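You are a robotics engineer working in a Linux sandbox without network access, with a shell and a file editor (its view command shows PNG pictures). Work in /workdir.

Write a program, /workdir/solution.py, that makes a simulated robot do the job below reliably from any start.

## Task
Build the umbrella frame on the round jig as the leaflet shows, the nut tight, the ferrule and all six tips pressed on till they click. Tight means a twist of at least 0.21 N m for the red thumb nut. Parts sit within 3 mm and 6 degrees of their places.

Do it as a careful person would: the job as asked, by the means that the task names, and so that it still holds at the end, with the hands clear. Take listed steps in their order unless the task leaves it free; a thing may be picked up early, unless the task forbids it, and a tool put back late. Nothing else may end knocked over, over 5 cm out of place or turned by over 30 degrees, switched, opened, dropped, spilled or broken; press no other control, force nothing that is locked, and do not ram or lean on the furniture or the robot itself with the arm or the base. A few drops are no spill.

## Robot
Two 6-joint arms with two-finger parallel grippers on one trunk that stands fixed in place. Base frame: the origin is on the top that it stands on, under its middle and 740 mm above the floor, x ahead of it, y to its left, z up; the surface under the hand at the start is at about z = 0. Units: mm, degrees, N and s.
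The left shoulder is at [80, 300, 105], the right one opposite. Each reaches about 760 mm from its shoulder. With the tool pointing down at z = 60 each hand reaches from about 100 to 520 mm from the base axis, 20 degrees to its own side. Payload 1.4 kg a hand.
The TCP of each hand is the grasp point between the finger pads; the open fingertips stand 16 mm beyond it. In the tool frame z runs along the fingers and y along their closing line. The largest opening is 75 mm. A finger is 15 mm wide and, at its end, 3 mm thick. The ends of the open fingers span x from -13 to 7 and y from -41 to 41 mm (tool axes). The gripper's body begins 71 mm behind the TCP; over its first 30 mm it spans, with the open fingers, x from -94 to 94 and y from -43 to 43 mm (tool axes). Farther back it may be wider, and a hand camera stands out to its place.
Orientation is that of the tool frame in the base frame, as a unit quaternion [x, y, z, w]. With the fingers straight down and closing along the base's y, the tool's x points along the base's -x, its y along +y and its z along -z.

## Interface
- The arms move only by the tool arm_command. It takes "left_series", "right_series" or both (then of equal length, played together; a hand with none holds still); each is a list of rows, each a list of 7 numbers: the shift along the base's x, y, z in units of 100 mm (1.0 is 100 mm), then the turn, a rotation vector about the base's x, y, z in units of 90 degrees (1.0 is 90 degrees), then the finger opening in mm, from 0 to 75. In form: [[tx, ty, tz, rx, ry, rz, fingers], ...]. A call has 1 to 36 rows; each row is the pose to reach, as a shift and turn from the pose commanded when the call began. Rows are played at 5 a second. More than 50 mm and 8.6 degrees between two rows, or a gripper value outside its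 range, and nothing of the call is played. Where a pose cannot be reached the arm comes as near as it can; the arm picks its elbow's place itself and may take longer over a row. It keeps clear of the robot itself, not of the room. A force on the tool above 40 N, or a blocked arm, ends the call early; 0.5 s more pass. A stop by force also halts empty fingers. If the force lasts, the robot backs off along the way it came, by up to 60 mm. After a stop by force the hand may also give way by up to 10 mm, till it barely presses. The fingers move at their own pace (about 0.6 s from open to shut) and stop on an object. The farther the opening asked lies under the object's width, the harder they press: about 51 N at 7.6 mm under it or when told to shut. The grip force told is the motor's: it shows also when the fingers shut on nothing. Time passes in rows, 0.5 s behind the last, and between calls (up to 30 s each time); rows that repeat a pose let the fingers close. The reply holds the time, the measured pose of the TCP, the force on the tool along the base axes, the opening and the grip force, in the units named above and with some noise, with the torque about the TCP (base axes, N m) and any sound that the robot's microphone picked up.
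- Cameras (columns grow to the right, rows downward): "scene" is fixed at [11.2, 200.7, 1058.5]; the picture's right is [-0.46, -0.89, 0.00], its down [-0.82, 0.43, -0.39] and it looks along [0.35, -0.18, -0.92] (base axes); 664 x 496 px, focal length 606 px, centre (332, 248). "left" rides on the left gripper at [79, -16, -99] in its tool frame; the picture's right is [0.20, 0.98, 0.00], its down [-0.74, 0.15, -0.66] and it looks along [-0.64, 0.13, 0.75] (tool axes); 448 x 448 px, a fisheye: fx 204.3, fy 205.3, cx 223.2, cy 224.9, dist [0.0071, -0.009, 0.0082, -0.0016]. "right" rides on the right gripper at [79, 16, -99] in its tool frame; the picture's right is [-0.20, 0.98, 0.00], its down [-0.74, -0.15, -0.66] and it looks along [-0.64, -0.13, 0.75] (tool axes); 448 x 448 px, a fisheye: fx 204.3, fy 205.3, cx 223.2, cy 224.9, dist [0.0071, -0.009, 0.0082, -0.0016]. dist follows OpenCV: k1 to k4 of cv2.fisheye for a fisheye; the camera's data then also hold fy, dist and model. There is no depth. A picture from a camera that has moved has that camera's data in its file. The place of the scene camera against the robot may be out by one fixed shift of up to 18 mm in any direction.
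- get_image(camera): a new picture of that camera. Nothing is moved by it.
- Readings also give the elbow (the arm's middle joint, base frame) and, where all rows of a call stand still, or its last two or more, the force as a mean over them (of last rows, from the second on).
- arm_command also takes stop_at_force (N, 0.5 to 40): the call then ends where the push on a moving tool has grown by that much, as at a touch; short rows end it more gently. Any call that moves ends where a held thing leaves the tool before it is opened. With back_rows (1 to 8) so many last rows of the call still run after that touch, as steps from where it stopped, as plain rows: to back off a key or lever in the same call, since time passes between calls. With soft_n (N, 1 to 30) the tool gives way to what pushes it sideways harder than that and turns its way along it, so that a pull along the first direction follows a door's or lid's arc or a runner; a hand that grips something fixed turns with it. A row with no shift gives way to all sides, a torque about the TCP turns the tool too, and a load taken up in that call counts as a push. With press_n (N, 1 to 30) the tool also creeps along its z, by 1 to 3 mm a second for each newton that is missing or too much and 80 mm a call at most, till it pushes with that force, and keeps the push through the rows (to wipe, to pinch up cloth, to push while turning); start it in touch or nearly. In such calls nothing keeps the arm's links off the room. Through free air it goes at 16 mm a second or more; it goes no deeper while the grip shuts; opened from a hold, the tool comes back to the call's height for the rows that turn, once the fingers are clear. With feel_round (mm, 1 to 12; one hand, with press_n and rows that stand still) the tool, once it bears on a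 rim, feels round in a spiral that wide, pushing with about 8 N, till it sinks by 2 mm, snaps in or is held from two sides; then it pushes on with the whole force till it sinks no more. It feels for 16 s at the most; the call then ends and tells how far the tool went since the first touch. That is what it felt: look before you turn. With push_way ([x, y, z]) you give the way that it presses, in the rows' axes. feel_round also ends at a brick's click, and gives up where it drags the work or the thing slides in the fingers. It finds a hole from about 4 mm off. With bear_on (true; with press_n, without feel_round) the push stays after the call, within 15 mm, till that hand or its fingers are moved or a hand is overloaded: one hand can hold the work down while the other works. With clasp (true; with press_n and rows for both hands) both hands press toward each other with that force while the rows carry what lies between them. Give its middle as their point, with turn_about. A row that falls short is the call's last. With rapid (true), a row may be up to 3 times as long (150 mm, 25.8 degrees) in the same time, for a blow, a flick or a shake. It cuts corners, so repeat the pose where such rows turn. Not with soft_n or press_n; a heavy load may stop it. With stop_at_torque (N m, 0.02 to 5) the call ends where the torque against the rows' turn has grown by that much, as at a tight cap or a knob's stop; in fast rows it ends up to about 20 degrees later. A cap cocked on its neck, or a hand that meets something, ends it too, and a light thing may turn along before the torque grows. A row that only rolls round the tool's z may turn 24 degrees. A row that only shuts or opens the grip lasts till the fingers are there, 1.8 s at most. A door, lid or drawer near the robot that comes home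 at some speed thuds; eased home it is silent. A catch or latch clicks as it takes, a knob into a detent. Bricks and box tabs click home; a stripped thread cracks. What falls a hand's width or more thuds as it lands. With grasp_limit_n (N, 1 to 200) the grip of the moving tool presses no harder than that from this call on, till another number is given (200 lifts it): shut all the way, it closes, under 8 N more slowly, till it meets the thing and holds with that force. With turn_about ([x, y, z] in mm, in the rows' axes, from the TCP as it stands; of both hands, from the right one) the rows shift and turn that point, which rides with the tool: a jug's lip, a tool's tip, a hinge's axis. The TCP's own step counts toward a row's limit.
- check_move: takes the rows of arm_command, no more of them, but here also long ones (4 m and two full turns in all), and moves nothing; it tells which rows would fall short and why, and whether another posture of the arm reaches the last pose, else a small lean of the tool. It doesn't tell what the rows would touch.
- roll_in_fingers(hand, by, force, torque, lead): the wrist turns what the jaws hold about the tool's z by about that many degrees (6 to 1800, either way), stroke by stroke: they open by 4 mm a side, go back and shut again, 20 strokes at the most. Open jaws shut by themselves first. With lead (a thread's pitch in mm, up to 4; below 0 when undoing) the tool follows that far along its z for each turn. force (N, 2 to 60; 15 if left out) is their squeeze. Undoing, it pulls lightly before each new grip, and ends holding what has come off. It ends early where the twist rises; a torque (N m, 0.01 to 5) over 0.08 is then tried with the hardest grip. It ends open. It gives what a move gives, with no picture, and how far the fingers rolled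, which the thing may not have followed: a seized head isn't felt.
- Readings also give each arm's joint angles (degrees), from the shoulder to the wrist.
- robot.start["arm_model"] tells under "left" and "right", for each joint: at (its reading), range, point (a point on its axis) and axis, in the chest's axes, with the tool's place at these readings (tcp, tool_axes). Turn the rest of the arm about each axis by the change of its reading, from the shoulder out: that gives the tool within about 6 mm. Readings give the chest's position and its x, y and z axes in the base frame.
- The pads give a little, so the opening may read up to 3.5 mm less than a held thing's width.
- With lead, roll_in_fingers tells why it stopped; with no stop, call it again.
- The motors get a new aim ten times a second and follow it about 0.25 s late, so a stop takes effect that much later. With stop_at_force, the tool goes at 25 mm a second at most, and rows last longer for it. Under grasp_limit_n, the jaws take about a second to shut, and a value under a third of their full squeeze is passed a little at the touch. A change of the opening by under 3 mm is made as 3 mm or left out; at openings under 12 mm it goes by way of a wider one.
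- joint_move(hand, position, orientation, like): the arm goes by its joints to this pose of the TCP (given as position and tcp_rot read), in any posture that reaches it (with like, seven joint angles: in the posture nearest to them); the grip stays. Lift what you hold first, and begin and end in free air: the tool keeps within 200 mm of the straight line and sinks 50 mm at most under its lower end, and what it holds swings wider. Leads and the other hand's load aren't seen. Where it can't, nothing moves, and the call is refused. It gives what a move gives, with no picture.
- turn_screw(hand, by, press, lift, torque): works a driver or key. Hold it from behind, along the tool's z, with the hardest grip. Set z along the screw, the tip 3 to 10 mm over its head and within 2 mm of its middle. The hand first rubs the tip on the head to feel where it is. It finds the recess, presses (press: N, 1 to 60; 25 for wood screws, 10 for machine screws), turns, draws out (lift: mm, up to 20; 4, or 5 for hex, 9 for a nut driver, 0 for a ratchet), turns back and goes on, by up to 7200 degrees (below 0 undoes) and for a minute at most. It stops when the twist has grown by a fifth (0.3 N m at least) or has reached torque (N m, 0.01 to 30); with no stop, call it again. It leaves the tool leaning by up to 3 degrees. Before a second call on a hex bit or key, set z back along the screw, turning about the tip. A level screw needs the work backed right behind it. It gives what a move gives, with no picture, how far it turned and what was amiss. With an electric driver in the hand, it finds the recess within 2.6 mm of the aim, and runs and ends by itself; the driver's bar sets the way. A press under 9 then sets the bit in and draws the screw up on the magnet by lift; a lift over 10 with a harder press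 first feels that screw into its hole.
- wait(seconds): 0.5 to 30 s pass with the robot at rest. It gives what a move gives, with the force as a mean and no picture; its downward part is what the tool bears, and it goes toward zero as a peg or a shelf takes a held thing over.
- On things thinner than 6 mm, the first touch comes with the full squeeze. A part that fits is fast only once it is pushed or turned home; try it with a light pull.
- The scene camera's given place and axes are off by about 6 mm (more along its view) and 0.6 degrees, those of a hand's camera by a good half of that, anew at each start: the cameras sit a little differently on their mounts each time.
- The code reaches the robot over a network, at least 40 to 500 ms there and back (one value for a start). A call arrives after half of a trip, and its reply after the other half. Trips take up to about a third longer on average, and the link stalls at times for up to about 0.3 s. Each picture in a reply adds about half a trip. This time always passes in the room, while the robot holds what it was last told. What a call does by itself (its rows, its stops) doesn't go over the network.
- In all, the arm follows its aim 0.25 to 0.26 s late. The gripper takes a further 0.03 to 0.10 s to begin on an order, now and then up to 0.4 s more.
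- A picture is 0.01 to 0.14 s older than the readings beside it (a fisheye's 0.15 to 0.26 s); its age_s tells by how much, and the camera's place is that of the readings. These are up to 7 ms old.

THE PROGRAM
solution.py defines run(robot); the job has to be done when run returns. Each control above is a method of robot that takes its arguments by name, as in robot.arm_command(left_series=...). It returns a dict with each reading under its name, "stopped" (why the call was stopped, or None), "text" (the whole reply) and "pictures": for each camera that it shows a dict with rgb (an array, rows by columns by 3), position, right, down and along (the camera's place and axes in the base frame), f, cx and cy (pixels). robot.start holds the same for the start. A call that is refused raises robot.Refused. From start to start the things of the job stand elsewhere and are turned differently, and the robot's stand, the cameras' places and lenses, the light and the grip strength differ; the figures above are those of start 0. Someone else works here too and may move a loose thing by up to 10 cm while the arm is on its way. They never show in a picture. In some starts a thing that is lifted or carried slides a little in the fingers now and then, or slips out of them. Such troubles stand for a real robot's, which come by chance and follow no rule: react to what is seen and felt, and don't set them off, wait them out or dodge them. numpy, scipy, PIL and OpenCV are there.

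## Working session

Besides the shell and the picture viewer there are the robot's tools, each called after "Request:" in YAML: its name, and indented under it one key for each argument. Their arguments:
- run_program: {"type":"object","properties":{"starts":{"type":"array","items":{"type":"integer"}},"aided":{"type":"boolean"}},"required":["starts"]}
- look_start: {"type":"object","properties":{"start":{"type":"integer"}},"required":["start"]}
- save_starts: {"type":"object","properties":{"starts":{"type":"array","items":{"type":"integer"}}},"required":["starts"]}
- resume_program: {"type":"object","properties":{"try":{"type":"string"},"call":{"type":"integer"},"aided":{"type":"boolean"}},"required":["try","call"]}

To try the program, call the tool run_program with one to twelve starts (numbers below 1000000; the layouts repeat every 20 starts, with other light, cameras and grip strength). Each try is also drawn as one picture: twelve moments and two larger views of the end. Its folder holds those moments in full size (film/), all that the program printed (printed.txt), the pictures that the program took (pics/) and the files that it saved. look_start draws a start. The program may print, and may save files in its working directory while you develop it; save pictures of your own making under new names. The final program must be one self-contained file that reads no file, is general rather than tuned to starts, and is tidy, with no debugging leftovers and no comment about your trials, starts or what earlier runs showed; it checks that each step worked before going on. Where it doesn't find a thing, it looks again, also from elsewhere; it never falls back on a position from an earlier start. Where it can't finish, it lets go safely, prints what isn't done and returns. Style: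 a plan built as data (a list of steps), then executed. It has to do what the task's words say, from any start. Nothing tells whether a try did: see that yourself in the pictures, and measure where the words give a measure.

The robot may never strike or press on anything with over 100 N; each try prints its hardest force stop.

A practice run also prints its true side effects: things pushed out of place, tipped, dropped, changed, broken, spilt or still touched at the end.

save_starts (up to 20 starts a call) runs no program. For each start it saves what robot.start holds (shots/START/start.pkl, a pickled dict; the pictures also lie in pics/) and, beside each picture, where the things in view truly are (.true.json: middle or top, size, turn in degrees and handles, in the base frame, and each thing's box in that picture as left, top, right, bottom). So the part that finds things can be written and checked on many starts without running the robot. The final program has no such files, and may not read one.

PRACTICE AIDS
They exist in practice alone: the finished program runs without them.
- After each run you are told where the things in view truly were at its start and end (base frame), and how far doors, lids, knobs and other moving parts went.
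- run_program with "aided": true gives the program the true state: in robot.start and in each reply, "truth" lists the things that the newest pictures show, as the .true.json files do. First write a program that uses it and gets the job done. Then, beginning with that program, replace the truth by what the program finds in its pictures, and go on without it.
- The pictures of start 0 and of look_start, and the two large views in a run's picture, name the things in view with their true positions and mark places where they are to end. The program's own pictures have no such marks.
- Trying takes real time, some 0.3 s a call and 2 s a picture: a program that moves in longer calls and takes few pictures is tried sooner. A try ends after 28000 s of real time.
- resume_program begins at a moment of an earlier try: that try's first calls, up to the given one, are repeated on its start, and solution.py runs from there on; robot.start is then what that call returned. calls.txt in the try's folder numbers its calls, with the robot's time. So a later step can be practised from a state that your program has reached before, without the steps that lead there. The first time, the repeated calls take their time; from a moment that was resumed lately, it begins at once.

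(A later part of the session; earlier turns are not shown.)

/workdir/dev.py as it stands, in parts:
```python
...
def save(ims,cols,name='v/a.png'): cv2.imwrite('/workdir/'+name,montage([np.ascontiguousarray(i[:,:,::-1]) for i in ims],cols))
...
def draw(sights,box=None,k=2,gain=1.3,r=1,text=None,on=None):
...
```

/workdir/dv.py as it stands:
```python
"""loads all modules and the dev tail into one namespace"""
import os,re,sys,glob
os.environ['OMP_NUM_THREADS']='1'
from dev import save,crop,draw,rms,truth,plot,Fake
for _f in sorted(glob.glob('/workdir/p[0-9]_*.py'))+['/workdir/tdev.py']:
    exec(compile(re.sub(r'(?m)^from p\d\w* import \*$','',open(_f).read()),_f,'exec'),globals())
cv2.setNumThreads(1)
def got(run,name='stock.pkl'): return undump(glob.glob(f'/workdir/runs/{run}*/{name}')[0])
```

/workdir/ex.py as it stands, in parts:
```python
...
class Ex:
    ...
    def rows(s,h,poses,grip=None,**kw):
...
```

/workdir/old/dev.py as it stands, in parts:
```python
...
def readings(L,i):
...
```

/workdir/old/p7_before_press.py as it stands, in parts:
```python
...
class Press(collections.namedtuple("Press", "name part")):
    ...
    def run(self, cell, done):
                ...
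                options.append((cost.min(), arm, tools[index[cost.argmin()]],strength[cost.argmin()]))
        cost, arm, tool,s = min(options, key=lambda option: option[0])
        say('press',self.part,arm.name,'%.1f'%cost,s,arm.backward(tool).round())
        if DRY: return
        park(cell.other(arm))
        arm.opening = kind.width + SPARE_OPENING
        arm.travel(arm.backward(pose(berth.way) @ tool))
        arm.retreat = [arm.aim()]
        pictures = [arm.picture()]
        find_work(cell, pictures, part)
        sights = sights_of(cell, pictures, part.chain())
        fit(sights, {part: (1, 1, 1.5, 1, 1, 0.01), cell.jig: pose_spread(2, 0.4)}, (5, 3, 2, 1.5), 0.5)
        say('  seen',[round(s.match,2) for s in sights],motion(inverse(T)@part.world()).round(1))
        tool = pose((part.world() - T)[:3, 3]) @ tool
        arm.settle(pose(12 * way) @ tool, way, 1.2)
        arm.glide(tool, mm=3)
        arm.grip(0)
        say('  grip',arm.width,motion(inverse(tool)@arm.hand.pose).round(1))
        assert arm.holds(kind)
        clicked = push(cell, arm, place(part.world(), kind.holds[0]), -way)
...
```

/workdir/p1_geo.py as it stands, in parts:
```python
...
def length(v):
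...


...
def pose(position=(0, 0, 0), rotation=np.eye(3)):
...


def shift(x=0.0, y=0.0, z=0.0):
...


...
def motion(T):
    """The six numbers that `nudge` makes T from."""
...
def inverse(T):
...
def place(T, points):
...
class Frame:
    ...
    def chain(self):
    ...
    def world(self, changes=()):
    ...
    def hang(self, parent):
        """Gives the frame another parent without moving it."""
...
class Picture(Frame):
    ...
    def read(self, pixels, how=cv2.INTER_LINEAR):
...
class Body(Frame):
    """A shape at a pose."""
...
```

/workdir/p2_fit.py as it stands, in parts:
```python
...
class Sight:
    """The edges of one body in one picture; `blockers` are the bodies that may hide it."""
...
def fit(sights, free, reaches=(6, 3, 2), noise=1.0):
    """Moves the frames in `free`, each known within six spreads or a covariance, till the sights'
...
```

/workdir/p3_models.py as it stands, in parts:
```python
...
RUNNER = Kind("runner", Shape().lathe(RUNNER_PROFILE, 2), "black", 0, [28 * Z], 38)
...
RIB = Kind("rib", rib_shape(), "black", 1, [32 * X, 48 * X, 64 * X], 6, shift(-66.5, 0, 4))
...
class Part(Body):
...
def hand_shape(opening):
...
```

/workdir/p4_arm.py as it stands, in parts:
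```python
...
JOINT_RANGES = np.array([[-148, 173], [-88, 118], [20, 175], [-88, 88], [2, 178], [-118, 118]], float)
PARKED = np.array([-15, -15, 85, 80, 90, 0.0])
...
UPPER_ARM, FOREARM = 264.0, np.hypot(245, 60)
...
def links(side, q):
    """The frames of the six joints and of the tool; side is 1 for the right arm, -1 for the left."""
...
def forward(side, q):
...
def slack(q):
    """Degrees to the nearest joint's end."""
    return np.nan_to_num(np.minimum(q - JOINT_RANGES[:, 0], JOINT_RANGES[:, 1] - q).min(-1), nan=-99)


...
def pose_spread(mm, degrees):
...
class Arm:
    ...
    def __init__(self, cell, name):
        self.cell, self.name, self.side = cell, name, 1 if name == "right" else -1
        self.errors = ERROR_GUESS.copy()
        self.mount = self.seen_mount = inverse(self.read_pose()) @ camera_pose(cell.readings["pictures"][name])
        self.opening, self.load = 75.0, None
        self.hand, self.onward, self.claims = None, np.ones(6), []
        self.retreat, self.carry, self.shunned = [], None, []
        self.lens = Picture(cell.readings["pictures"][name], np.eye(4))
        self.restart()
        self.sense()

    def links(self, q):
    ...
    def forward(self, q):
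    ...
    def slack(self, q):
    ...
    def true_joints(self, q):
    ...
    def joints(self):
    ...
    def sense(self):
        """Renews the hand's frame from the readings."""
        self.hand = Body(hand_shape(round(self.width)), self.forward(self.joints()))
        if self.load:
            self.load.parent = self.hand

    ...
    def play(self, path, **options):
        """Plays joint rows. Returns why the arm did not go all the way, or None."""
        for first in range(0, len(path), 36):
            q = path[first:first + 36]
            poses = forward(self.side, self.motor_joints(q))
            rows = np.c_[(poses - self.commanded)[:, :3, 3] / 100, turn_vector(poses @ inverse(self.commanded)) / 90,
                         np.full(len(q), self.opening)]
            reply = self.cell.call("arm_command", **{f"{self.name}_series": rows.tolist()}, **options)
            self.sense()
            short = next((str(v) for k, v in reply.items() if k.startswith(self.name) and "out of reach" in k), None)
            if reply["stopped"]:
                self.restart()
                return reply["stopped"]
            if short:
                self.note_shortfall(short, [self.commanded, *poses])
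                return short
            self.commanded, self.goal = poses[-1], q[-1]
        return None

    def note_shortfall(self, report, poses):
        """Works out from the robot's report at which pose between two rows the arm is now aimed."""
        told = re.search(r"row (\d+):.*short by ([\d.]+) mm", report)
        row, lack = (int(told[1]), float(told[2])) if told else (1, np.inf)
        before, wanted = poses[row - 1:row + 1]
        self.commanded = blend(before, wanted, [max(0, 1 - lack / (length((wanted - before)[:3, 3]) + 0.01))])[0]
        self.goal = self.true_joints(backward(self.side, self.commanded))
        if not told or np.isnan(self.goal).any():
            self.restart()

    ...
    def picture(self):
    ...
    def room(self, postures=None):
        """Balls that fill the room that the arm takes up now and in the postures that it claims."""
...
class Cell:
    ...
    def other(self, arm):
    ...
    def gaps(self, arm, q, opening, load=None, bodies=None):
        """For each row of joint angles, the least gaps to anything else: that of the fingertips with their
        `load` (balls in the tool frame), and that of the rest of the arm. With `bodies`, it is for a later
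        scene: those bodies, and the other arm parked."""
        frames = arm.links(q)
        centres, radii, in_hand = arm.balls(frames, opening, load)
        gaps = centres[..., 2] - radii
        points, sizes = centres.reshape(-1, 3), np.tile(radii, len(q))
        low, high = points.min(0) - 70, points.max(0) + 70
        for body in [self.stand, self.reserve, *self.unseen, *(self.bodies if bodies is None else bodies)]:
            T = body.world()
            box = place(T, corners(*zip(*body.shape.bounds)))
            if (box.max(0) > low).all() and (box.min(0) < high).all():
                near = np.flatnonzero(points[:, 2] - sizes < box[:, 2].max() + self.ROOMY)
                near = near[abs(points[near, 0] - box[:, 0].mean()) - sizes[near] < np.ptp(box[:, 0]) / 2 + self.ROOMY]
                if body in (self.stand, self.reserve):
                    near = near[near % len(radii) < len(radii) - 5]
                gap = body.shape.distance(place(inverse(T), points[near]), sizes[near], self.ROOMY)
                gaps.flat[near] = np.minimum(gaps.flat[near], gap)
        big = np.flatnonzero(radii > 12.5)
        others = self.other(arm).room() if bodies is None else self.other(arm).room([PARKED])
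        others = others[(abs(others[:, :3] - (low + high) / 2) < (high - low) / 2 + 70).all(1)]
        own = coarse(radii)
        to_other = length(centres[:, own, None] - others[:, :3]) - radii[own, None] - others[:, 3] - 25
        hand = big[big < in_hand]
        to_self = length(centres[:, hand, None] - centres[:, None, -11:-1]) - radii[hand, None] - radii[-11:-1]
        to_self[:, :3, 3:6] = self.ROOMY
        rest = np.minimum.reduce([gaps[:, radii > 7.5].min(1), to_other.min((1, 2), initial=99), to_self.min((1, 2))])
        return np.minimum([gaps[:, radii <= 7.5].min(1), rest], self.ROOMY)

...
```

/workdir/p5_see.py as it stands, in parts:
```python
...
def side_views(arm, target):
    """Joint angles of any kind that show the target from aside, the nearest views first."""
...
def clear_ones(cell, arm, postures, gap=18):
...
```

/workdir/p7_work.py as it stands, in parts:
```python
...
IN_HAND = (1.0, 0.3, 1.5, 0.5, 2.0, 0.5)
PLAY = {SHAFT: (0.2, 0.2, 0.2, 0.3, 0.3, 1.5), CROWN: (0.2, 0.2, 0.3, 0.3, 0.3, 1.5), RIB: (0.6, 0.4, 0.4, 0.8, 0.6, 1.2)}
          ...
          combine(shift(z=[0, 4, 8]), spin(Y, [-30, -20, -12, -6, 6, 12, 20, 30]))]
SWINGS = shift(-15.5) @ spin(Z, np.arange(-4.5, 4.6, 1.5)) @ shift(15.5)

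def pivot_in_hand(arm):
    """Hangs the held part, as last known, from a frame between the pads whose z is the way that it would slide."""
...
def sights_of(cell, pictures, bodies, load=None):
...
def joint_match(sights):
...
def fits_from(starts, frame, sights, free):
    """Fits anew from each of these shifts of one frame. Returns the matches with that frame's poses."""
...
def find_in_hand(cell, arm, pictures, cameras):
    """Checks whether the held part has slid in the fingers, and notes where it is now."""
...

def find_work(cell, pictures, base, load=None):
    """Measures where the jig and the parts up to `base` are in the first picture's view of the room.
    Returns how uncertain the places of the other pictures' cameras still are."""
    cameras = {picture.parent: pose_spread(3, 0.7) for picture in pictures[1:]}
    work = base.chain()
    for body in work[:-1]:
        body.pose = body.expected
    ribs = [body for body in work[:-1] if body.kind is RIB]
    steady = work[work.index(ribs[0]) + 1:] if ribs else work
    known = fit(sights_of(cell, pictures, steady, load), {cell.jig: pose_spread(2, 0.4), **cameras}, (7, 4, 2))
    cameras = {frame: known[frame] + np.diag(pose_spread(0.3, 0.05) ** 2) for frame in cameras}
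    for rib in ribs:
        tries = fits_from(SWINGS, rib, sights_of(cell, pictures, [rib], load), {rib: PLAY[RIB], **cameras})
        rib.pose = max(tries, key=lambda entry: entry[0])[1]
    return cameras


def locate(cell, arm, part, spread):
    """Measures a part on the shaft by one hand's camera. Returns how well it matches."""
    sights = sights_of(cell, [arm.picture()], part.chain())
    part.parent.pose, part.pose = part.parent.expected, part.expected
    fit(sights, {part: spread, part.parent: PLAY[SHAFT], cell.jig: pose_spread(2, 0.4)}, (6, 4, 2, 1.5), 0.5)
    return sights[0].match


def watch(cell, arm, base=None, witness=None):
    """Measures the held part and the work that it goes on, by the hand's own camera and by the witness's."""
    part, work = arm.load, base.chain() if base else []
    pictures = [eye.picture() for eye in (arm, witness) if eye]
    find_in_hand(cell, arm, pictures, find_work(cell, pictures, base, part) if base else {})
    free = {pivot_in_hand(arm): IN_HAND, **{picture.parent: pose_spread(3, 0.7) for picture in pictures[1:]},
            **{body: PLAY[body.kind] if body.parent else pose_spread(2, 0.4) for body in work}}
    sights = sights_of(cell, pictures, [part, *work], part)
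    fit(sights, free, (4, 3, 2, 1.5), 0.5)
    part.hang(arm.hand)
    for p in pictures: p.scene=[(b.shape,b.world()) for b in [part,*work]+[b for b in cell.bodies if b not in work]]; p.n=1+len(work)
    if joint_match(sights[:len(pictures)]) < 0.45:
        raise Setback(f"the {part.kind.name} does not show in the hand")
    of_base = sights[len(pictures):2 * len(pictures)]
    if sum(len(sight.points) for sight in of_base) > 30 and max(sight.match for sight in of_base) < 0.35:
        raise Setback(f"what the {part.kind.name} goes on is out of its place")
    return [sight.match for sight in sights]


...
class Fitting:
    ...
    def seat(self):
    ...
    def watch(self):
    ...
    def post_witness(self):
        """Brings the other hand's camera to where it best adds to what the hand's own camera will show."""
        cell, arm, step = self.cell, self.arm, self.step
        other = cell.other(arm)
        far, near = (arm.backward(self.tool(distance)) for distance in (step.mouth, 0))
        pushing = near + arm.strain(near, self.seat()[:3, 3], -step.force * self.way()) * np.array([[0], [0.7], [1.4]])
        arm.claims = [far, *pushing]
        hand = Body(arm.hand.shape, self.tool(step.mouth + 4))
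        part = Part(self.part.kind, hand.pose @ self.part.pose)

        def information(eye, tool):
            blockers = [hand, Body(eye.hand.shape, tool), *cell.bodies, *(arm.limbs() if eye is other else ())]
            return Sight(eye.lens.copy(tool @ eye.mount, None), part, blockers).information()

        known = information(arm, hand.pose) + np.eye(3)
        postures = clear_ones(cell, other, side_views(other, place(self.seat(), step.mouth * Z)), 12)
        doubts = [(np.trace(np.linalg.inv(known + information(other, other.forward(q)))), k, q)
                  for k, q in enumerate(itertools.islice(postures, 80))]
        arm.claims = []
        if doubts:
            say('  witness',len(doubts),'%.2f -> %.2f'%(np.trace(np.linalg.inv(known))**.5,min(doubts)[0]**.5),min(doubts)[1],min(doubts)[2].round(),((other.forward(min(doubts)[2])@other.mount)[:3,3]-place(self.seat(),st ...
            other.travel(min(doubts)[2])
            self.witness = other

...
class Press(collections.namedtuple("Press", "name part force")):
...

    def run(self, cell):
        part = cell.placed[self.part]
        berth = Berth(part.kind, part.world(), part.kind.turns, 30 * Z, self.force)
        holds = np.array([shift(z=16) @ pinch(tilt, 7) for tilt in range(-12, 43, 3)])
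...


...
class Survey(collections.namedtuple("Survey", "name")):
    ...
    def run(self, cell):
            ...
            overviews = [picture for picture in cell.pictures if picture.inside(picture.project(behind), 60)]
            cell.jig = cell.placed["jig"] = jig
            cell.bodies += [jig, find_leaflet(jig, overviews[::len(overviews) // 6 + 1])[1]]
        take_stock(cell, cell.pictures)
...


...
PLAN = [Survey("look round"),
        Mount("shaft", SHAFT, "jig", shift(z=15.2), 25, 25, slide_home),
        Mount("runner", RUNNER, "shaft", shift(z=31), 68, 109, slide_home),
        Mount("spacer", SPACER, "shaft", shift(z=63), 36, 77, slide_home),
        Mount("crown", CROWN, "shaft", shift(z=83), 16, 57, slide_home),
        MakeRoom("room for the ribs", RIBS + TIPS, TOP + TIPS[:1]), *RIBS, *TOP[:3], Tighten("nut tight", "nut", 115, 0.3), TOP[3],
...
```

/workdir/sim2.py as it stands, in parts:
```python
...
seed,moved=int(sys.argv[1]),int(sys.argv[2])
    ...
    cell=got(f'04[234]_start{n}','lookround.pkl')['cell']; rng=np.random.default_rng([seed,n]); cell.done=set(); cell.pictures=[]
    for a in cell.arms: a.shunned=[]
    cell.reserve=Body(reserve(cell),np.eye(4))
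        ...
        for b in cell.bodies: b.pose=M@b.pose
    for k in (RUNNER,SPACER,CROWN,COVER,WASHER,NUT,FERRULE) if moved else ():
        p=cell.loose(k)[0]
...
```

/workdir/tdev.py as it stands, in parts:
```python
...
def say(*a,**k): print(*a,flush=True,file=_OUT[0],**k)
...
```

```bash
cd /workdir; grep -n "class Frame" -A42 p1_geo.py; cat > q31.py <<'E'
from dv import *
np.set_printoptions(precision=1,suppress=True,linewidth=190)
A=[];W=[]
for n in (51,52,53,54,56,58,59,60):
    run=f'048_start{n}'; J0=got(run,'lookround.pkl')['cell'].jig.pose
    P=[p for p in got(run,'pics.pkl') if getattr(p,'n',0)>1]
    prev=J0; last=-99
    for i,p in enumerate(P):
        J=p.scene[p.n-1][1]; at=place(inverse(J),p.scene[0][1][:3,3])
        if p.call-last>12: A.append((length(place(J,at)-place(J0,at)),length(place(J,at)-place(prev,at))))
        if p.call==last+1:
            nom=p.arm.forward(p.arm.true_joints(p.joints)); x=p.scene[0][1][:3,3]; W.append(length(place(p.parent.pose@inverse(nom),x)-x))
        prev=J; last=p.call
A=np.array(A); print(len(A),np.percentile(A,[50,75,90,97,100],axis=0).T, np.percentile(W,[50,75,90,97,100]))
E
timeout 500 python3 q31.py
```

```text
101:class Frame:
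102-    """A pose, in the base frame or in a parent frame."""
103-
104-    def __init__(self, pose, parent=None):
105-        self.pose, self.parent = pose, parent
106-
107-    def chain(self):
108-        return [self] + (self.parent.chain() if self.parent else [])
109-
110-    def world(self, changes=()):
111-        T = self.pose @ changes[self] if self in changes else self.pose
112-        return self.parent.world(changes) @ T if self.parent else T
113-
114-    def hang(self, parent):
115-        """Gives the frame another parent without moving it."""
116-        T = self.world()
117-        self.pose, self.parent = inverse(parent.world()) @ T if parent else T, parent
118-
119-
120-# ---------------------------------------------------------------- pictures
121-
122-def camera_pose(data):
123-    u, _, v = np.linalg.svd(np.array([data["right"], data["down"], data["along"]], float).T)
124-    return pose(data["position"], u @ v)
125-
126-
127-class Picture(Frame):
128-    """A picture with its lens; `hand` is the hand that carried the camera, as it stood then."""
129-
130-    def __init__(self, data, pose, hand=None):
131-        super().__init__(pose, hand)
132-        self.rgb = np.asarray(data["rgb"])
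133-        self.focal = np.array([data["f"], data.get("fy", data["f"])], float)
134-        self.centre = np.array([data["cx"], data["cy"]], float)
135-        self.dist = data.get("dist")
136-
137-    def copy(self, pose, parent):
138-        twin = copy.copy(self)
139-        twin.pose, twin.parent = pose, parent
140-        return twin
141-
142-    def _bend(self, angle):
143-        a, k = angle * angle, self.dist
160 [[1.  1.7 2.8 4.1 5.6]
 [1.2 1.8 3.2 4.7 7.2]] [2.1 2.7 3.4 4.7 7.3]
```

```bash
cd /workdir; grep -n "expected" p1_geo.py p3_models.py; mkdir -p old/c; cp p?_*.py old/c/; python3 - <<'E'
def sub(f,*pairs):
    s=open(f).read()
    for a,b in pairs:
        assert s.count(a)==1,(f,a,s.count(a)); s=s.replace(a,b)
    open(f,'w').write(s)
sub('p4_arm.py',
('''    """Degrees to the nearest joint's end."""
    return np.nan_to_num(np.minimum(q - JOINT_RANGES[:, 0], JOINT_RANGES[:, 1] - q).min(-1), nan=-99)
''','''    """Degrees to the nearest joint's end; the wrist coming near the first joint's axis counts as one."""
    upper, fore, pitch = np.moveaxis(np.radians(np.cumsum(q[..., 1:4], -1) - [0, 90, 180]), -1, 0)
    out = 20 + UPPER_ARM * np.sin(upper) + 245 * np.cos(fore) + 60 * np.sin(fore) - 74 * np.sin(pitch)
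    ends = np.minimum(q - JOINT_RANGES[:, 0], JOINT_RANGES[:, 1] - q).min(-1)
    return np.nan_to_num(np.minimum(ends, (out - 45) / 2.5), nan=-99)
'''),
("        if not told or np.isnan(self.goal).any():","        if not told or self.slack(self.goal) < -5:"),
("others[:, 3] - 25","others[:, 3] - 36"),
("        self.hand, self.onward, self.claims = None, np.ones(6), []\n","        self.hand, self.bias, self.onward, self.claims = None, np.eye(4), np.ones(6), []\n"),
('''        """Renews the hand's frame from the readings."""
        self.hand = Body(hand_shape(round(self.width)), self.forward(self.joints()))
''','''        """Renews the hand's frame from the readings; `bias` is how far it was seen to be off since it last moved."""
        self.hand = Body(hand_shape(round(self.width)), self.forward(self.joints()) @ self.bias)
'''),
('''        """Plays joint rows. Returns why the arm did not go all the way, or None."""
''','''        """Plays joint rows. Returns why the arm did not go all the way, or None."""
        self.bias = np.eye(4)
'''),
("(high - low) / 2 + 70).all(1)]","(high - low) / 2 + 80).all(1)]"))
sub('p7_work.py',
('''def find_work(cell, pictures, base, load=None):
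    """Measures where the jig and the parts up to `base` are in the first picture's view of the room.
    Returns how uncertain the places of the other pictures' cameras still are."""
    cameras = {picture.parent: pose_spread(3, 0.7) for picture in pictures[1:]}
''','''def register(sights, frame):
    """Fits one frame; where that matches poorly, from places around its expected one, too.
    Returns False if the picture shows enough to tell that it does not match at all."""
    fit(sights, {frame: pose_spread(2.5, 0.5)}, (7, 4, 2))
    if sum(len(sight.points) for sight in sights) < 50:
        return True
    tries = [(joint_match(sights) + 0.08, frame.pose)]
    for start in frame.expected @ NEARBY:
        if tries[-1][0] < 0.78:
            frame.pose = start
            fit(sights, {frame: pose_spread(5, 1)}, (10, 7, 4, 2))
            tries.append((joint_match(sights), frame.pose))
    match, best = max(tries, key=lambda entry: entry[0])
    if len(tries) > 1: say('  register',CALLS[0],len(tries),'%.2f -> %.2f'%(tries[0][0]-0.08,match),motion(inverse(frame.expected)@best).round(1))
    frame.pose = best if match > 0.6 else frame.expected
    return match > 0.6


def find_work(cell, pictures, base, load=None):
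    """Measures where the jig and the parts up to `base` are in the first picture's view of the room. Returns
    how uncertain the places of the other pictures' cameras still are; those that do not match are left out."""
'''),
('''    known = fit(sights_of(cell, pictures, steady, load), {cell.jig: pose_spread(2, 0.4), **cameras}, (7, 4, 2))
''','''    register(sights_of(cell, pictures[:1], steady, load), cell.jig)
    pictures = pictures[:1] + [other for other in pictures[1:] if register(sights_of(cell, [other], steady, load), other.parent)]
    cameras = {picture.parent: pose_spread(3, 0.7) for picture in pictures[1:]}
    known = fit(sights_of(cell, pictures, steady, load), {cell.jig: pose_spread(2, 0.4), **cameras}, (4, 2))
'''),
("SWINGS = shift(-15.5)","NEARBY = shift(*np.transpose(list(itertools.product((0, -7, 7), repeat=3))))\nSWINGS = shift(-15.5)"),
('''    sights = sights_of(cell, [arm.picture()], part.chain())
    part.parent.pose, part.pose = part.parent.expected, part.expected
''','''    pictures = [arm.picture()]
    find_work(cell, pictures, part)
    sights = sights_of(cell, pictures, part.chain())
'''),
('''    find_in_hand(cell, arm, pictures, find_work(cell, pictures, base, part) if base else {})
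    free = {pivot_in_hand(arm): IN_HAND, **{picture.parent: pose_spread(3, 0.7) for picture in pictures[1:]},
''','''    cameras = find_work(cell, pictures, base, part) if base else {}
    pictures = pictures[:1 + len(cameras)]
    find_in_hand(cell, arm, pictures, cameras)
    free = {pivot_in_hand(arm): IN_HAND, **{camera: pose_spread(3, 0.7) for camera in cameras},
'''),
('''    part.hang(arm.hand)
    for p in''','''    part.hang(arm.hand)
    if cameras and joint_match(sights[1::2]) > 0.7:
        witness.bias = inverse(witness.forward(witness.joints())) @ witness.hand.pose
    for p in'''),
('''        postures = clear_ones(cell, other, side_views(other, place(self.seat(), step.mouth * Z)), 12)
''','''        postures = (q for q in clear_ones(cell, other, side_views(other, place(self.seat(), step.mouth * Z)), 12)
                    if all(length(q - bad) > 30 for bad in other.shunned))
'''),
('''            cell.jig = cell.placed["jig"] = jig
''','''            cell.jig, cell.placed["jig"], jig.expected = jig, jig, jig.pose
'''),
('''    def run(self, cell):
        arms = [] if self.name''','''    def run(self, cell):
        cell.jig.pose = cell.jig.expected
        arms = [] if self.name'''))
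s=open('sim2.py').read()
s=s.replace("for a in cell.arms: a.shunned=[]","cell.jig.expected=cell.jig.pose\n    for a in cell.arms: a.shunned=[]; a.bias=np.eye(4)").replace("    for k in (RUNNER,","    cell.jig.expected=cell.jig.pose\n    for k in (RUNNER,")
open('sim2.py','w').write(s)
E
sed -n '/^class Body/,/^def /p' p1_geo.py; python3 - <<'E'
from dv import *
q=np.random.default_rng(0).uniform(JOINT_RANGES[:,0],JOINT_RANGES[:,1],(5,6)); q[:,0]=0
upper, fore, pitch = np.moveaxis(np.radians(np.cumsum(q[..., 1:4], -1) - [0, 90, 180]), -1, 0)
print(20 + UPPER_ARM * np.sin(upper) + 245 * np.cos(fore) + 60 * np.sin(fore) - 74 * np.sin(pitch), links(1,q)[4][:,0,3]-60, slack(PARKED))
E
```

```text
class Body(Frame):
    """A shape at a pose."""

    def __init__(self, shape, pose, parent=None):
        super().__init__(pose, parent)
        self.shape = shape

    def middle(self):
        return place(self.world(), np.mean(self.shape.bounds, 0))

    @property
    def radius(self):
        return length(np.subtract(*self.shape.bounds)) / 2

    def hides(self, eye, points, grow=1.0):
        back = inverse(self.world())
        return self.shape.hides(place(back, eye), place(back, points), grow)
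[-281.12  303.08  -91.17    8.09   28.26] [-281.12  303.08  -91.17    8.09   28.26] 8.0
```

```bash
cd /workdir; python3 - <<'E'
def sub(f,*pairs):
    s=open(f).read()
    for a,b in pairs:
        assert s.count(a)==1,(f,a,s.count(a)); s=s.replace(a,b)
    open(f,'w').write(s)
sub('p1_geo.py',('''    """A pose, in the base frame or in a parent frame."""

    def __init__(self, pose, parent=None):
        self.pose, self.parent = pose, parent
''','''    """A pose, in the base frame or in a parent frame; measurements start from the `expected` one."""

    def __init__(self, pose, parent=None):
        self.pose, self.expected, self.parent = pose, pose, parent
'''))
sub('p7_work.py',('''    match, best = max(tries, key=lambda entry: entry[0])
''','''    match, frame.pose = max(tries, key=lambda entry: entry[0])
'''),("@best).round(1))","@frame.pose).round(1))"),("    frame.pose = best if match > 0.6 else frame.expected\n",""))
E
cat > q32.py <<'E'
# replay watch() on stored pictures
from dv import *
np.set_printoptions(precision=1,suppress=True,linewidth=190)
run='048_start57'; cell=got(run,'ferrulehome.pkl')['cell']; J=got(run,'lookround.pkl')['cell'].jig.pose
P={p.call:p for p in got(run,'pics.pkl')}
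cell.jig.expected=J; rib=cell.placed['rib 1']
for a in (556,559,562,565,572,583,642,756,760,858,893,896):
    pics=[P[a],P[a+1]]; cell.jig.pose=J
    for p in pics: p.parent.pose=p.parent.expected=p.arm.forward(p.arm.true_joints(p.joints))
    t=time.time(); cams=find_work(cell,pics,rib); S=sights_of(cell,pics,[rib,cell.jig])
    fit(S,{rib:PLAY[RIB]},(2,),.5)
    print(a,len(cams),[('%.2f'%s.match,len(s.points)) for s in S],motion(inverse(J)@cell.jig.pose),motion(inverse(pics[1].parent.expected)@pics[1].parent.pose),'%.1fs'%(time.time()-t))
E
python3 q32.py
```

```text
  register 0 3 0.45 -> 0.89 [ 1.7  6.6 -4.6  0.5  0.3 -0.1]
556 1 [('0.98', 70), ('0.94', 78), ('0.91', 102), ('0.92', 52)] [-2.1  0.4  0.8  0.  -0.3 -0.3] [ 1.3  7.6 -3.8  0.6  0.3 -0.2] 0.4s
559 1 [('1.00', 78), ('0.30', 70), ('0.92', 147), ('0.45', 49)] [-2.3 -0.5  1.   0.  -0.2 -0.1] [-1.2 -1.7  1.1  0.1 -0.1 -0.1] 0.3s
  register 0 3 0.44 -> 0.88 [ 2.1  6.6 -4.8  0.4  0.3 -0.1]
562 1 [('1.00', 81), ('0.93', 78), ('0.86', 164), ('0.89', 52)] [-2.5  0.2  0.6  0.1 -0.2 -0.2] [ 1.9  7.5 -4.1  0.5  0.3 -0.2] 0.4s
  register 0 3 0.44 -> 0.88 [ 2.3  6.4 -4.9  0.4  0.2 -0.1]
565 1 [('0.98', 77), ('0.93', 78), ('0.86', 134), ('0.92', 52)] [-2.2 -0.   0.7  0.1 -0.2 -0.2] [ 2.   7.3 -4.1  0.5  0.2 -0.1] 0.4s
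  register 0 3 0.49 -> 0.86 [ 1.9  7.  -4.9  0.4  0.4 -0. ]
572 1 [('0.95', 82), ('0.90', 76), ('0.91', 166), ('0.88', 53)] [-3.  -0.1  0.9  0.1 -0.2 -0.2] [ 1.6  7.9 -4.1  0.4  0.4 -0.1] 0.4s
  register 0 3 0.41 -> 0.88 [ 2.4  6.5 -4.6  0.4  0.3 -0. ]
583 1 [('0.99', 78), ('0.92', 77), ('0.89', 145), ('0.92', 52)] [-2.1 -0.2  0.4  0.1 -0.2 -0.2] [ 2.1  7.4 -3.7  0.4  0.3 -0.1] 0.4s
  register 0 3 0.46 -> 0.87 [ 2.3  5.6 -5.4  0.5  0.2  0.2]
642 1 [('0.94', 78), ('0.88', 77), ('0.95', 139), ('0.92', 57)] [-2.   0.2  0.6  0.1 -0.3 -0.3] [ 2.3  6.4 -4.7  0.5  0.1  0.2] 0.4s
756 1 [('0.90', 74), ('0.92', 87), ('0.90', 131), ('0.95', 81)] [-2.3  0.2  0.8  0.2 -0.3 -0.3] [ 0.1  4.9 -1.4  0.2  0.  -0.1] 0.3s
760 1 [('0.93', 84), ('0.89', 88), ('0.89', 171), ('0.93', 82)] [-2.3  0.3  1.1  0.1 -0.1 -0.2] [ 0.2  4.4 -0.8  0.1  0.1  0.1] 0.2s
858 1 [('0.94', 78), ('0.72', 50), ('0.95', 137), ('0.38', 4)] [-2.3 -1.2 -1.2  0.1 -0.1 -0.2] [ 1.8 -0.4  0.1  0.   0.  -0.1] 0.2s
893 1 [('0.81', 72), ('0.98', 53), ('0.88', 83), ('0.92', 209)] [ 0.6  1.2 -0.5  0.2 -0.1  0.1] [-2.8  1.  -0.1 -0.5 -0.2 -0.1] 0.2s
896 1 [('0.83', 76), ('0.77', 53), ('0.86', 83), ('0.91', 207)] [ 0.5  2.  -0.7  0.1 -0.1  0.1] [-3.3  2.3  0.5 -0.3 -0.  -0.2] 0.2s
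```

```bash
cd /workdir; python3 - <<'E'
s=open('p7_work.py').read()
a=s.index('def find_work('); b=s.index('def locate(')
s=s[:a]+'''def find_work(cell, pictures, base, load=None):
    """Measures where the jig and the parts up to `base` are in the first picture's view of the room.
    If a second picture can be matched to that, it returns how uncertain the place of its camera still is."""
    work, cameras = base.chain(), {}
    ribs = [body for body in work[:-1] if body.kind is RIB]
    steady = work[work.index(ribs[0]) + 1:] if ribs else work

    def find_swing(views):
        for rib in ribs:
            rib.pose = rib.expected
            tries = fits_from(SWINGS, rib, sights_of(cell, views, [rib], load), {rib: PLAY[RIB], **cameras})
            rib.pose = max(tries, key=lambda entry: entry[0])[1]

    for body in work[:-1]:
        body.pose = body.expected
    register(sights_of(cell, pictures[:1], steady, load), cell.jig)
    find_swing(pictures[:1])
    camera = pictures[-1].parent
    if len(pictures) > 1 and register(sights_of(cell, pictures[1:], work, load), camera):
        known = fit(sights_of(cell, pictures, steady, load), {cell.jig: pose_spread(2, 0.4), camera: pose_spread(3, 0.7)}, (4, 2))
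        cameras[camera] = known[camera] + np.diag(pose_spread(0.3, 0.05) ** 2)
        find_swing(pictures)
    return cameras


'''+s[b:]
s=s.replace("for sight in sights) < 50:","for sight in sights) < 30:")
open('p7_work.py','w').write(s)
E
python3 q32.py; cat > q33.py <<'E'
# replay find_work on all stored watch pictures: compare with the matches of the stored fit
from dv import *
np.set_printoptions(precision=1,suppress=True,linewidth=190)
G=globals(); G['say']=lambda *a,**k:None
for run in sys.argv[1:]:
  J=got(run,'lookround.pkl')['cell'].jig.pose; P={p.call:p for p in got(run,'pics.pkl')}; prev='lookround'; c0=0; out=[]; n=0
  for step in PLAN[1:]:
    name=step.name.replace(' ',''); st=got(run,prev+'.pkl'); cell=st['cell']; c0=st['calls']; c1=got(run,name+'.pkl')['calls']; prev=name
    if not isinstance(step,Mount): continue
    base=cell.placed[step.base]; cell.jig.expected=J; cell.jig.pose=J
    for a in [c for c in P if c0<c<c1 and getattr(P[c],'n',0)>1 and c+1 in P and getattr(P[c+1],'n',0)>1][:2]:
        pics=[P[a],P[a+1]]; load=Part(step.kind,pics[0].scene[0][1]); old=[Body(s,T) for s,T in pics[0].scene[1:pics[0].n]]
        S=[Sight(p,b,[*p.robot,load,*cell.bodies]) for p in pics for b in old]
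        rel0=inverse(pics[1].world())@old[0].pose; own0=old[0].pose
        for p in pics[1:]: p.parent.pose=p.parent.expected=p.arm.forward(p.arm.true_joints(p.joints))
        cams=find_work(cell,pics,base,load); at=place(step.seat,step.mouth*Z)
        e0=length(place(base.world(),at)-place(own0,at)); e1=length(place(inverse(pics[1].world())@base.world(),at)-place(rel0,at)); n+=1
        if not cams or e0>1.5 or e1>1.5: out.append('%s@%d %d %.1f %.1f'%(name,a,len(cams),e0,e1))
  print(run,n,out,flush=True)
E
(timeout 500 python3 q33.py 048_start5{1,2,3,4} > /tmp/a.txt 2>&1 & timeout 500 python3 q33.py 048_start5{6,8,9} 048_start60 >/tmp/b.txt 2>&1; wait); cat /tmp/a.txt /tmp/b.txt
```

```text
  register 0 3 0.48 -> 0.91 [ 1.3  8.2 -3.4  0.5  0.  -0.2]
556 1 [('0.98', 70), ('0.93', 78), ('0.91', 102), ('0.92', 52)] [-2.1  0.4  0.8  0.  -0.3 -0.3] [ 1.2  8.7 -2.7  0.5 -0.  -0.3] 0.5s
  register 0 3 0.47 -> 0.91 [ 1.5  8.  -3.1  0.3 -0.  -0.2]
559 1 [('1.00', 78), ('0.93', 78), ('0.92', 147), ('0.92', 52)] [-2.3 -0.5  1.   0.  -0.2 -0.1] [ 1.5  8.4 -2.3  0.3 -0.1 -0.3] 0.5s
  register 0 3 0.46 -> 0.91 [ 1.8  8.6 -3.1  0.4 -0.  -0.2]
562 1 [('1.00', 81), ('0.93', 78), ('0.86', 164), ('0.90', 52)] [-2.4  0.2  0.6  0.1 -0.2 -0.2] [ 1.9  8.9 -2.6  0.4 -0.1 -0.3] 0.5s
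  register 0 3 0.52 -> 0.91 [ 2.4  7.7 -3.3  0.4 -0.  -0. ]
565 1 [('0.98', 77), ('0.93', 78), ('0.86', 134), ('0.89', 52)] [-2.2 -0.   0.7  0.1 -0.2 -0.2] [ 2.2  8.3 -2.7  0.4 -0.1 -0.2] 0.5s
  register 0 3 0.47 -> 0.85 [ 3.8  4.6 -7.1  0.4  0.5  0.3]
572 1 [('0.95', 82), ('0.89', 78), ('0.91', 166), ('0.89', 53)] [-3.  -0.1  0.9  0.1 -0.2 -0.2] [ 3.   5.7 -6.3  0.4  0.4  0.3] 0.5s
  register 0 3 0.32 -> 0.85 [ 4.2  4.8 -6.7  0.5  0.5  0.3]
583 1 [('0.99', 79), ('0.92', 76), ('0.89', 145), ('0.92', 52)] [-2.1 -0.2  0.4  0.  -0.2 -0.3] [ 3.3  5.6 -5.9  0.5  0.3  0.2] 0.5s
  register 0 3 0.44 -> 0.89 [ 1.6  7.6 -3.4  0.5  0.2 -0. ]
642 1 [('0.96', 78), ('0.90', 77), ('0.96', 139), ('0.89', 55)] [-2.   0.2  0.5  0.1 -0.3 -0.3] [ 1.4  8.5 -2.7  0.5  0.1 -0.2] 0.5s
756 1 [('0.90', 74), ('0.92', 88), ('0.91', 131), ('0.95', 81)] [-2.4  0.2  0.8  0.2 -0.3 -0.2] [ 0.3  4.6 -2.2  0.2 -0.  -0. ] 0.4s
760 1 [('0.93', 84), ('0.89', 88), ('0.90', 171), ('0.93', 82)] [-2.3  0.3  1.1  0.1 -0.1 -0.2] [ 0.2  4.3 -1.2  0.1  0.1  0. ] 0.4s
  register 0 2 0.35 -> 0.87 [ 2.9 -0.2 -2.8 -0.1  0.4  0.3]
858 1 [('0.92', 78), ('0.96', 52), ('0.96', 137), ('0.54', 7)] [-2.3 -1.2 -1.2  0.1 -0.1 -0.2] [ 3.1  0.5 -2.6  0.1  0.4  0.5] 0.4s
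893 1 [('0.81', 72), ('0.98', 53), ('0.88', 83), ('0.92', 209)] [ 0.4  1.2 -0.5  0.2 -0.2  0.1] [-2.6  1.  -0.3 -0.4 -0.2 -0. ] 0.4s
  register 0 2 0.69 -> 0.81 [-3.7  2.4 -0.6 -0.3 -0.1 -0.3]
896 1 [('0.83', 75), ('0.77', 53), ('0.86', 83), ('0.91', 207)] [ 0.4  1.9 -0.6  0.1 -0.1  0.1] [-2.9  2.2  0.2 -0.3 -0.1 -0.1] 0.4s
  register 0 21 0.45 -> 0.84 [ 6.1  5.2 -5.2 -0.4 -0.1  0.1]
  register 0 21 0.37 -> 0.82 [ 6.2  5.1 -5.4 -0.4 -0.1  0.1]
  register 0 28 0.43 -> 0.75 [-1.2 -0.1  0.2 -2.3  0.5 -0.6]
  register 0 2 0.52 -> 0.85 [-1.9 -2.7 -0.8  0.2 -0.2 -0.1]
  register 0 3 0.59 -> 0.91 [ 2.2 -3.6 -6.2 -0.2  0.3 -0.4]
  register 0 3 0.62 -> 0.85 [ 2.3 -3.4 -6.1 -0.2  0.3 -0.4]
048_start51 40 ['tip1@591 1 0.5 11.9', 'tip1@594 1 1.1 12.0', 'tip4@693 1 8.4 0.9', 'tip4@696 1 7.9 0.3', 'tip5@797 1 10.3 2.1', 'tip6@844 1 2.7 1.7', 'tip6@848 1 0.7 7.3']
  register 0 28 0.31 -> 0.76 [ 1.9  7.9  8.3 -0.5  1.  -0. ]
048_start52 40 ['tip2@638 1 1.8 0.5', 'tip5@782 1 14.4 9.8']
  register 0 10 0.40 -> 0.83 [ 5.1  9.9  8.   0.4  1.1 -1. ]
048_start53 40 ['tip2@621 1 0.5 1.9', 'tip2@624 1 0.3 1.7', 'tip3@672 1 0.6 3.0', 'tip3@675 1 11.4 7.4']
  register 0 6 0.58 -> 0.87 [-1.2 -6.  -7.9  0.   0.3  0.2]
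  register 0 28 0.69 -> 0.77 [ 0.9  0.8  0.2 -0.   0.   0. ]
048_start54 40 ['tip1@624 1 1.2 3.0', 'tip1@628 1 1.7 1.9', 'tip2@685 1 0.4 4.7', 'tip2@688 1 1.0 7.8', 'tip6@857 1 0.3 2.1']
048_start56 40 ['tip6@812 1 1.0 1.9']
048_start58 40 ['tip1@611 1 0.2 2.5', 'tip1@614 1 0.5 1.5', 'tip5@771 1 0.7 2.3']
  register 0 4 0.69 -> 0.85 [-2.9 -2.3  2.  -0.6  0.3  0.1]
  register 0 2 0.59 -> 0.88 [-4.3 -1.8 -3.2  0.1  0.7  1.1]
  register 0 2 0.37 -> 0.81 [ 2.1  3.4  0.7 -0.8  0.2 -0.6]
  register 0 2 0.50 -> 0.79 [ 1.9  2.8  0.3 -1.   0.1 -0.4]
048_start59 40 ['tip1@590 1 0.3 2.4', 'tip1@593 1 0.2 3.0', 'tip2@636 1 0.5 1.7', 'tip3@708 1 4.6 4.1', 'tip3@711 1 1.5 1.5', 'tip6@829 1 1.6 1.7', 'tip6@833 1 1.6 1.3']
  register 0 3 0.57 -> 0.84 [-3.6 -1.6 -7.9 -0.1  0.2  0.9]
  register 0 3 0.56 -> 0.92 [-3.5 -1.7 -7.8 -0.1  0.2  1.1]
048_start60 40 ['tip1@603 1 0.9 1.6', 'tip3@698 1 4.9 7.4', 'tip3@701 1 7.9 10.3', 'tip5@769 1 0.6 1.6']
```

```bash
cd /workdir; cat > q34.py <<'E'
from dv import *
np.set_printoptions(precision=1,suppress=True,linewidth=190)
ims=[]
for arg in sys.argv[1:]:
    n,name,a=arg.split(':'); a=int(a); run='048_start'+n
    names=[s.name.replace(' ','') for s in PLAN]; step=PLAN[names.index(name)]
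    J=got(run,'lookround.pkl')['cell'].jig.pose; P={p.call:p for p in got(run,'pics.pkl')}; cell=got(run,names[names.index(name)-1]+'.pkl')['cell']
    base=cell.placed[step.base]; cell.jig.expected=J; cell.jig.pose=J
    pics=[P[a],P[a+1]]; load=Part(step.kind,pics[0].scene[0][1]); old=[Body(s,T) for s,T in pics[0].scene[1:pics[0].n]]
    oth=[Body(s,T) for s,T in pics[0].scene[pics[0].n:]]
    for p in pics:
        S=[Sight(p,b,[*p.robot,load,*old,*oth]) for b in old]; ims.append(draw(S,(0,0,448,448),1.05,1.3,text=arg+' old',r=1)); print(arg,'old',[('%.2f'%s.match,len(s.points)) for s in S if len(s.points)])
    for p in pics[1:]: p.parent.pose=p.parent.expected=p.arm.forward(p.arm.true_joints(p.joints))
    find_work(cell,pics,base,load)
    for p in pics:
        S=sights_of(cell,[p],base.chain(),load); ims.append(draw(S,(0,0,448,448),1.05,1.3,text='new',r=1)); print(arg,'new',[('%.2f'%s.match,len(s.points)) for s in S if len(s.points)])
save(ims,4)
E
rm -f v/a.png; python3 q34.py 51:tip1:591 51:tip4:693 52:tip5:782 53:tip3:675
```

```text
51:tip1:591 old [('0.95', 74), ('0.96', 116)]
51:tip1:591 old [('0.39', 48), ('0.38', 3)]
  register 0 21 0.45 -> 0.84 [ 6.1  5.2 -5.2 -0.4 -0.1  0.1]
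51:tip1:591 new [('0.93', 72), ('0.97', 115)]
51:tip1:591 new [('0.88', 56), ('0.80', 14)]
51:tip4:693 old [('0.39', 71), ('0.37', 124)]
51:tip4:693 old [('0.92', 111), ('0.71', 44), ('0.91', 383)]
51:tip4:693 new [('0.89', 67), ('1.00', 105)]
51:tip4:693 new [('0.92', 111), ('0.69', 44), ('0.90', 385)]
52:tip5:782 old [('0.96', 157)]
52:tip5:782 old [('0.96', 42), ('0.74', 9)]
  register 0 28 0.31 -> 0.76 [ 1.9  7.9  8.3 -0.5  1.  -0. ]
52:tip5:782 new [('0.20', 10), ('0.97', 150)]
52:tip5:782 new [('0.34', 40)]
53:tip3:675 old [('0.25', 5), ('0.83', 14), ('0.93', 338)]
53:tip3:675 old [('0.88', 43), ('1.00', 23)]
  register 0 3 0.57 -> 0.86 [-2.9  1.  -6.9 -0.   0.6  0.8]
53:tip3:675 new [('0.50', 18), ('0.81', 15), ('0.93', 333)]
53:tip3:675 new [('0.92', 42), ('1.00', 25)]
```

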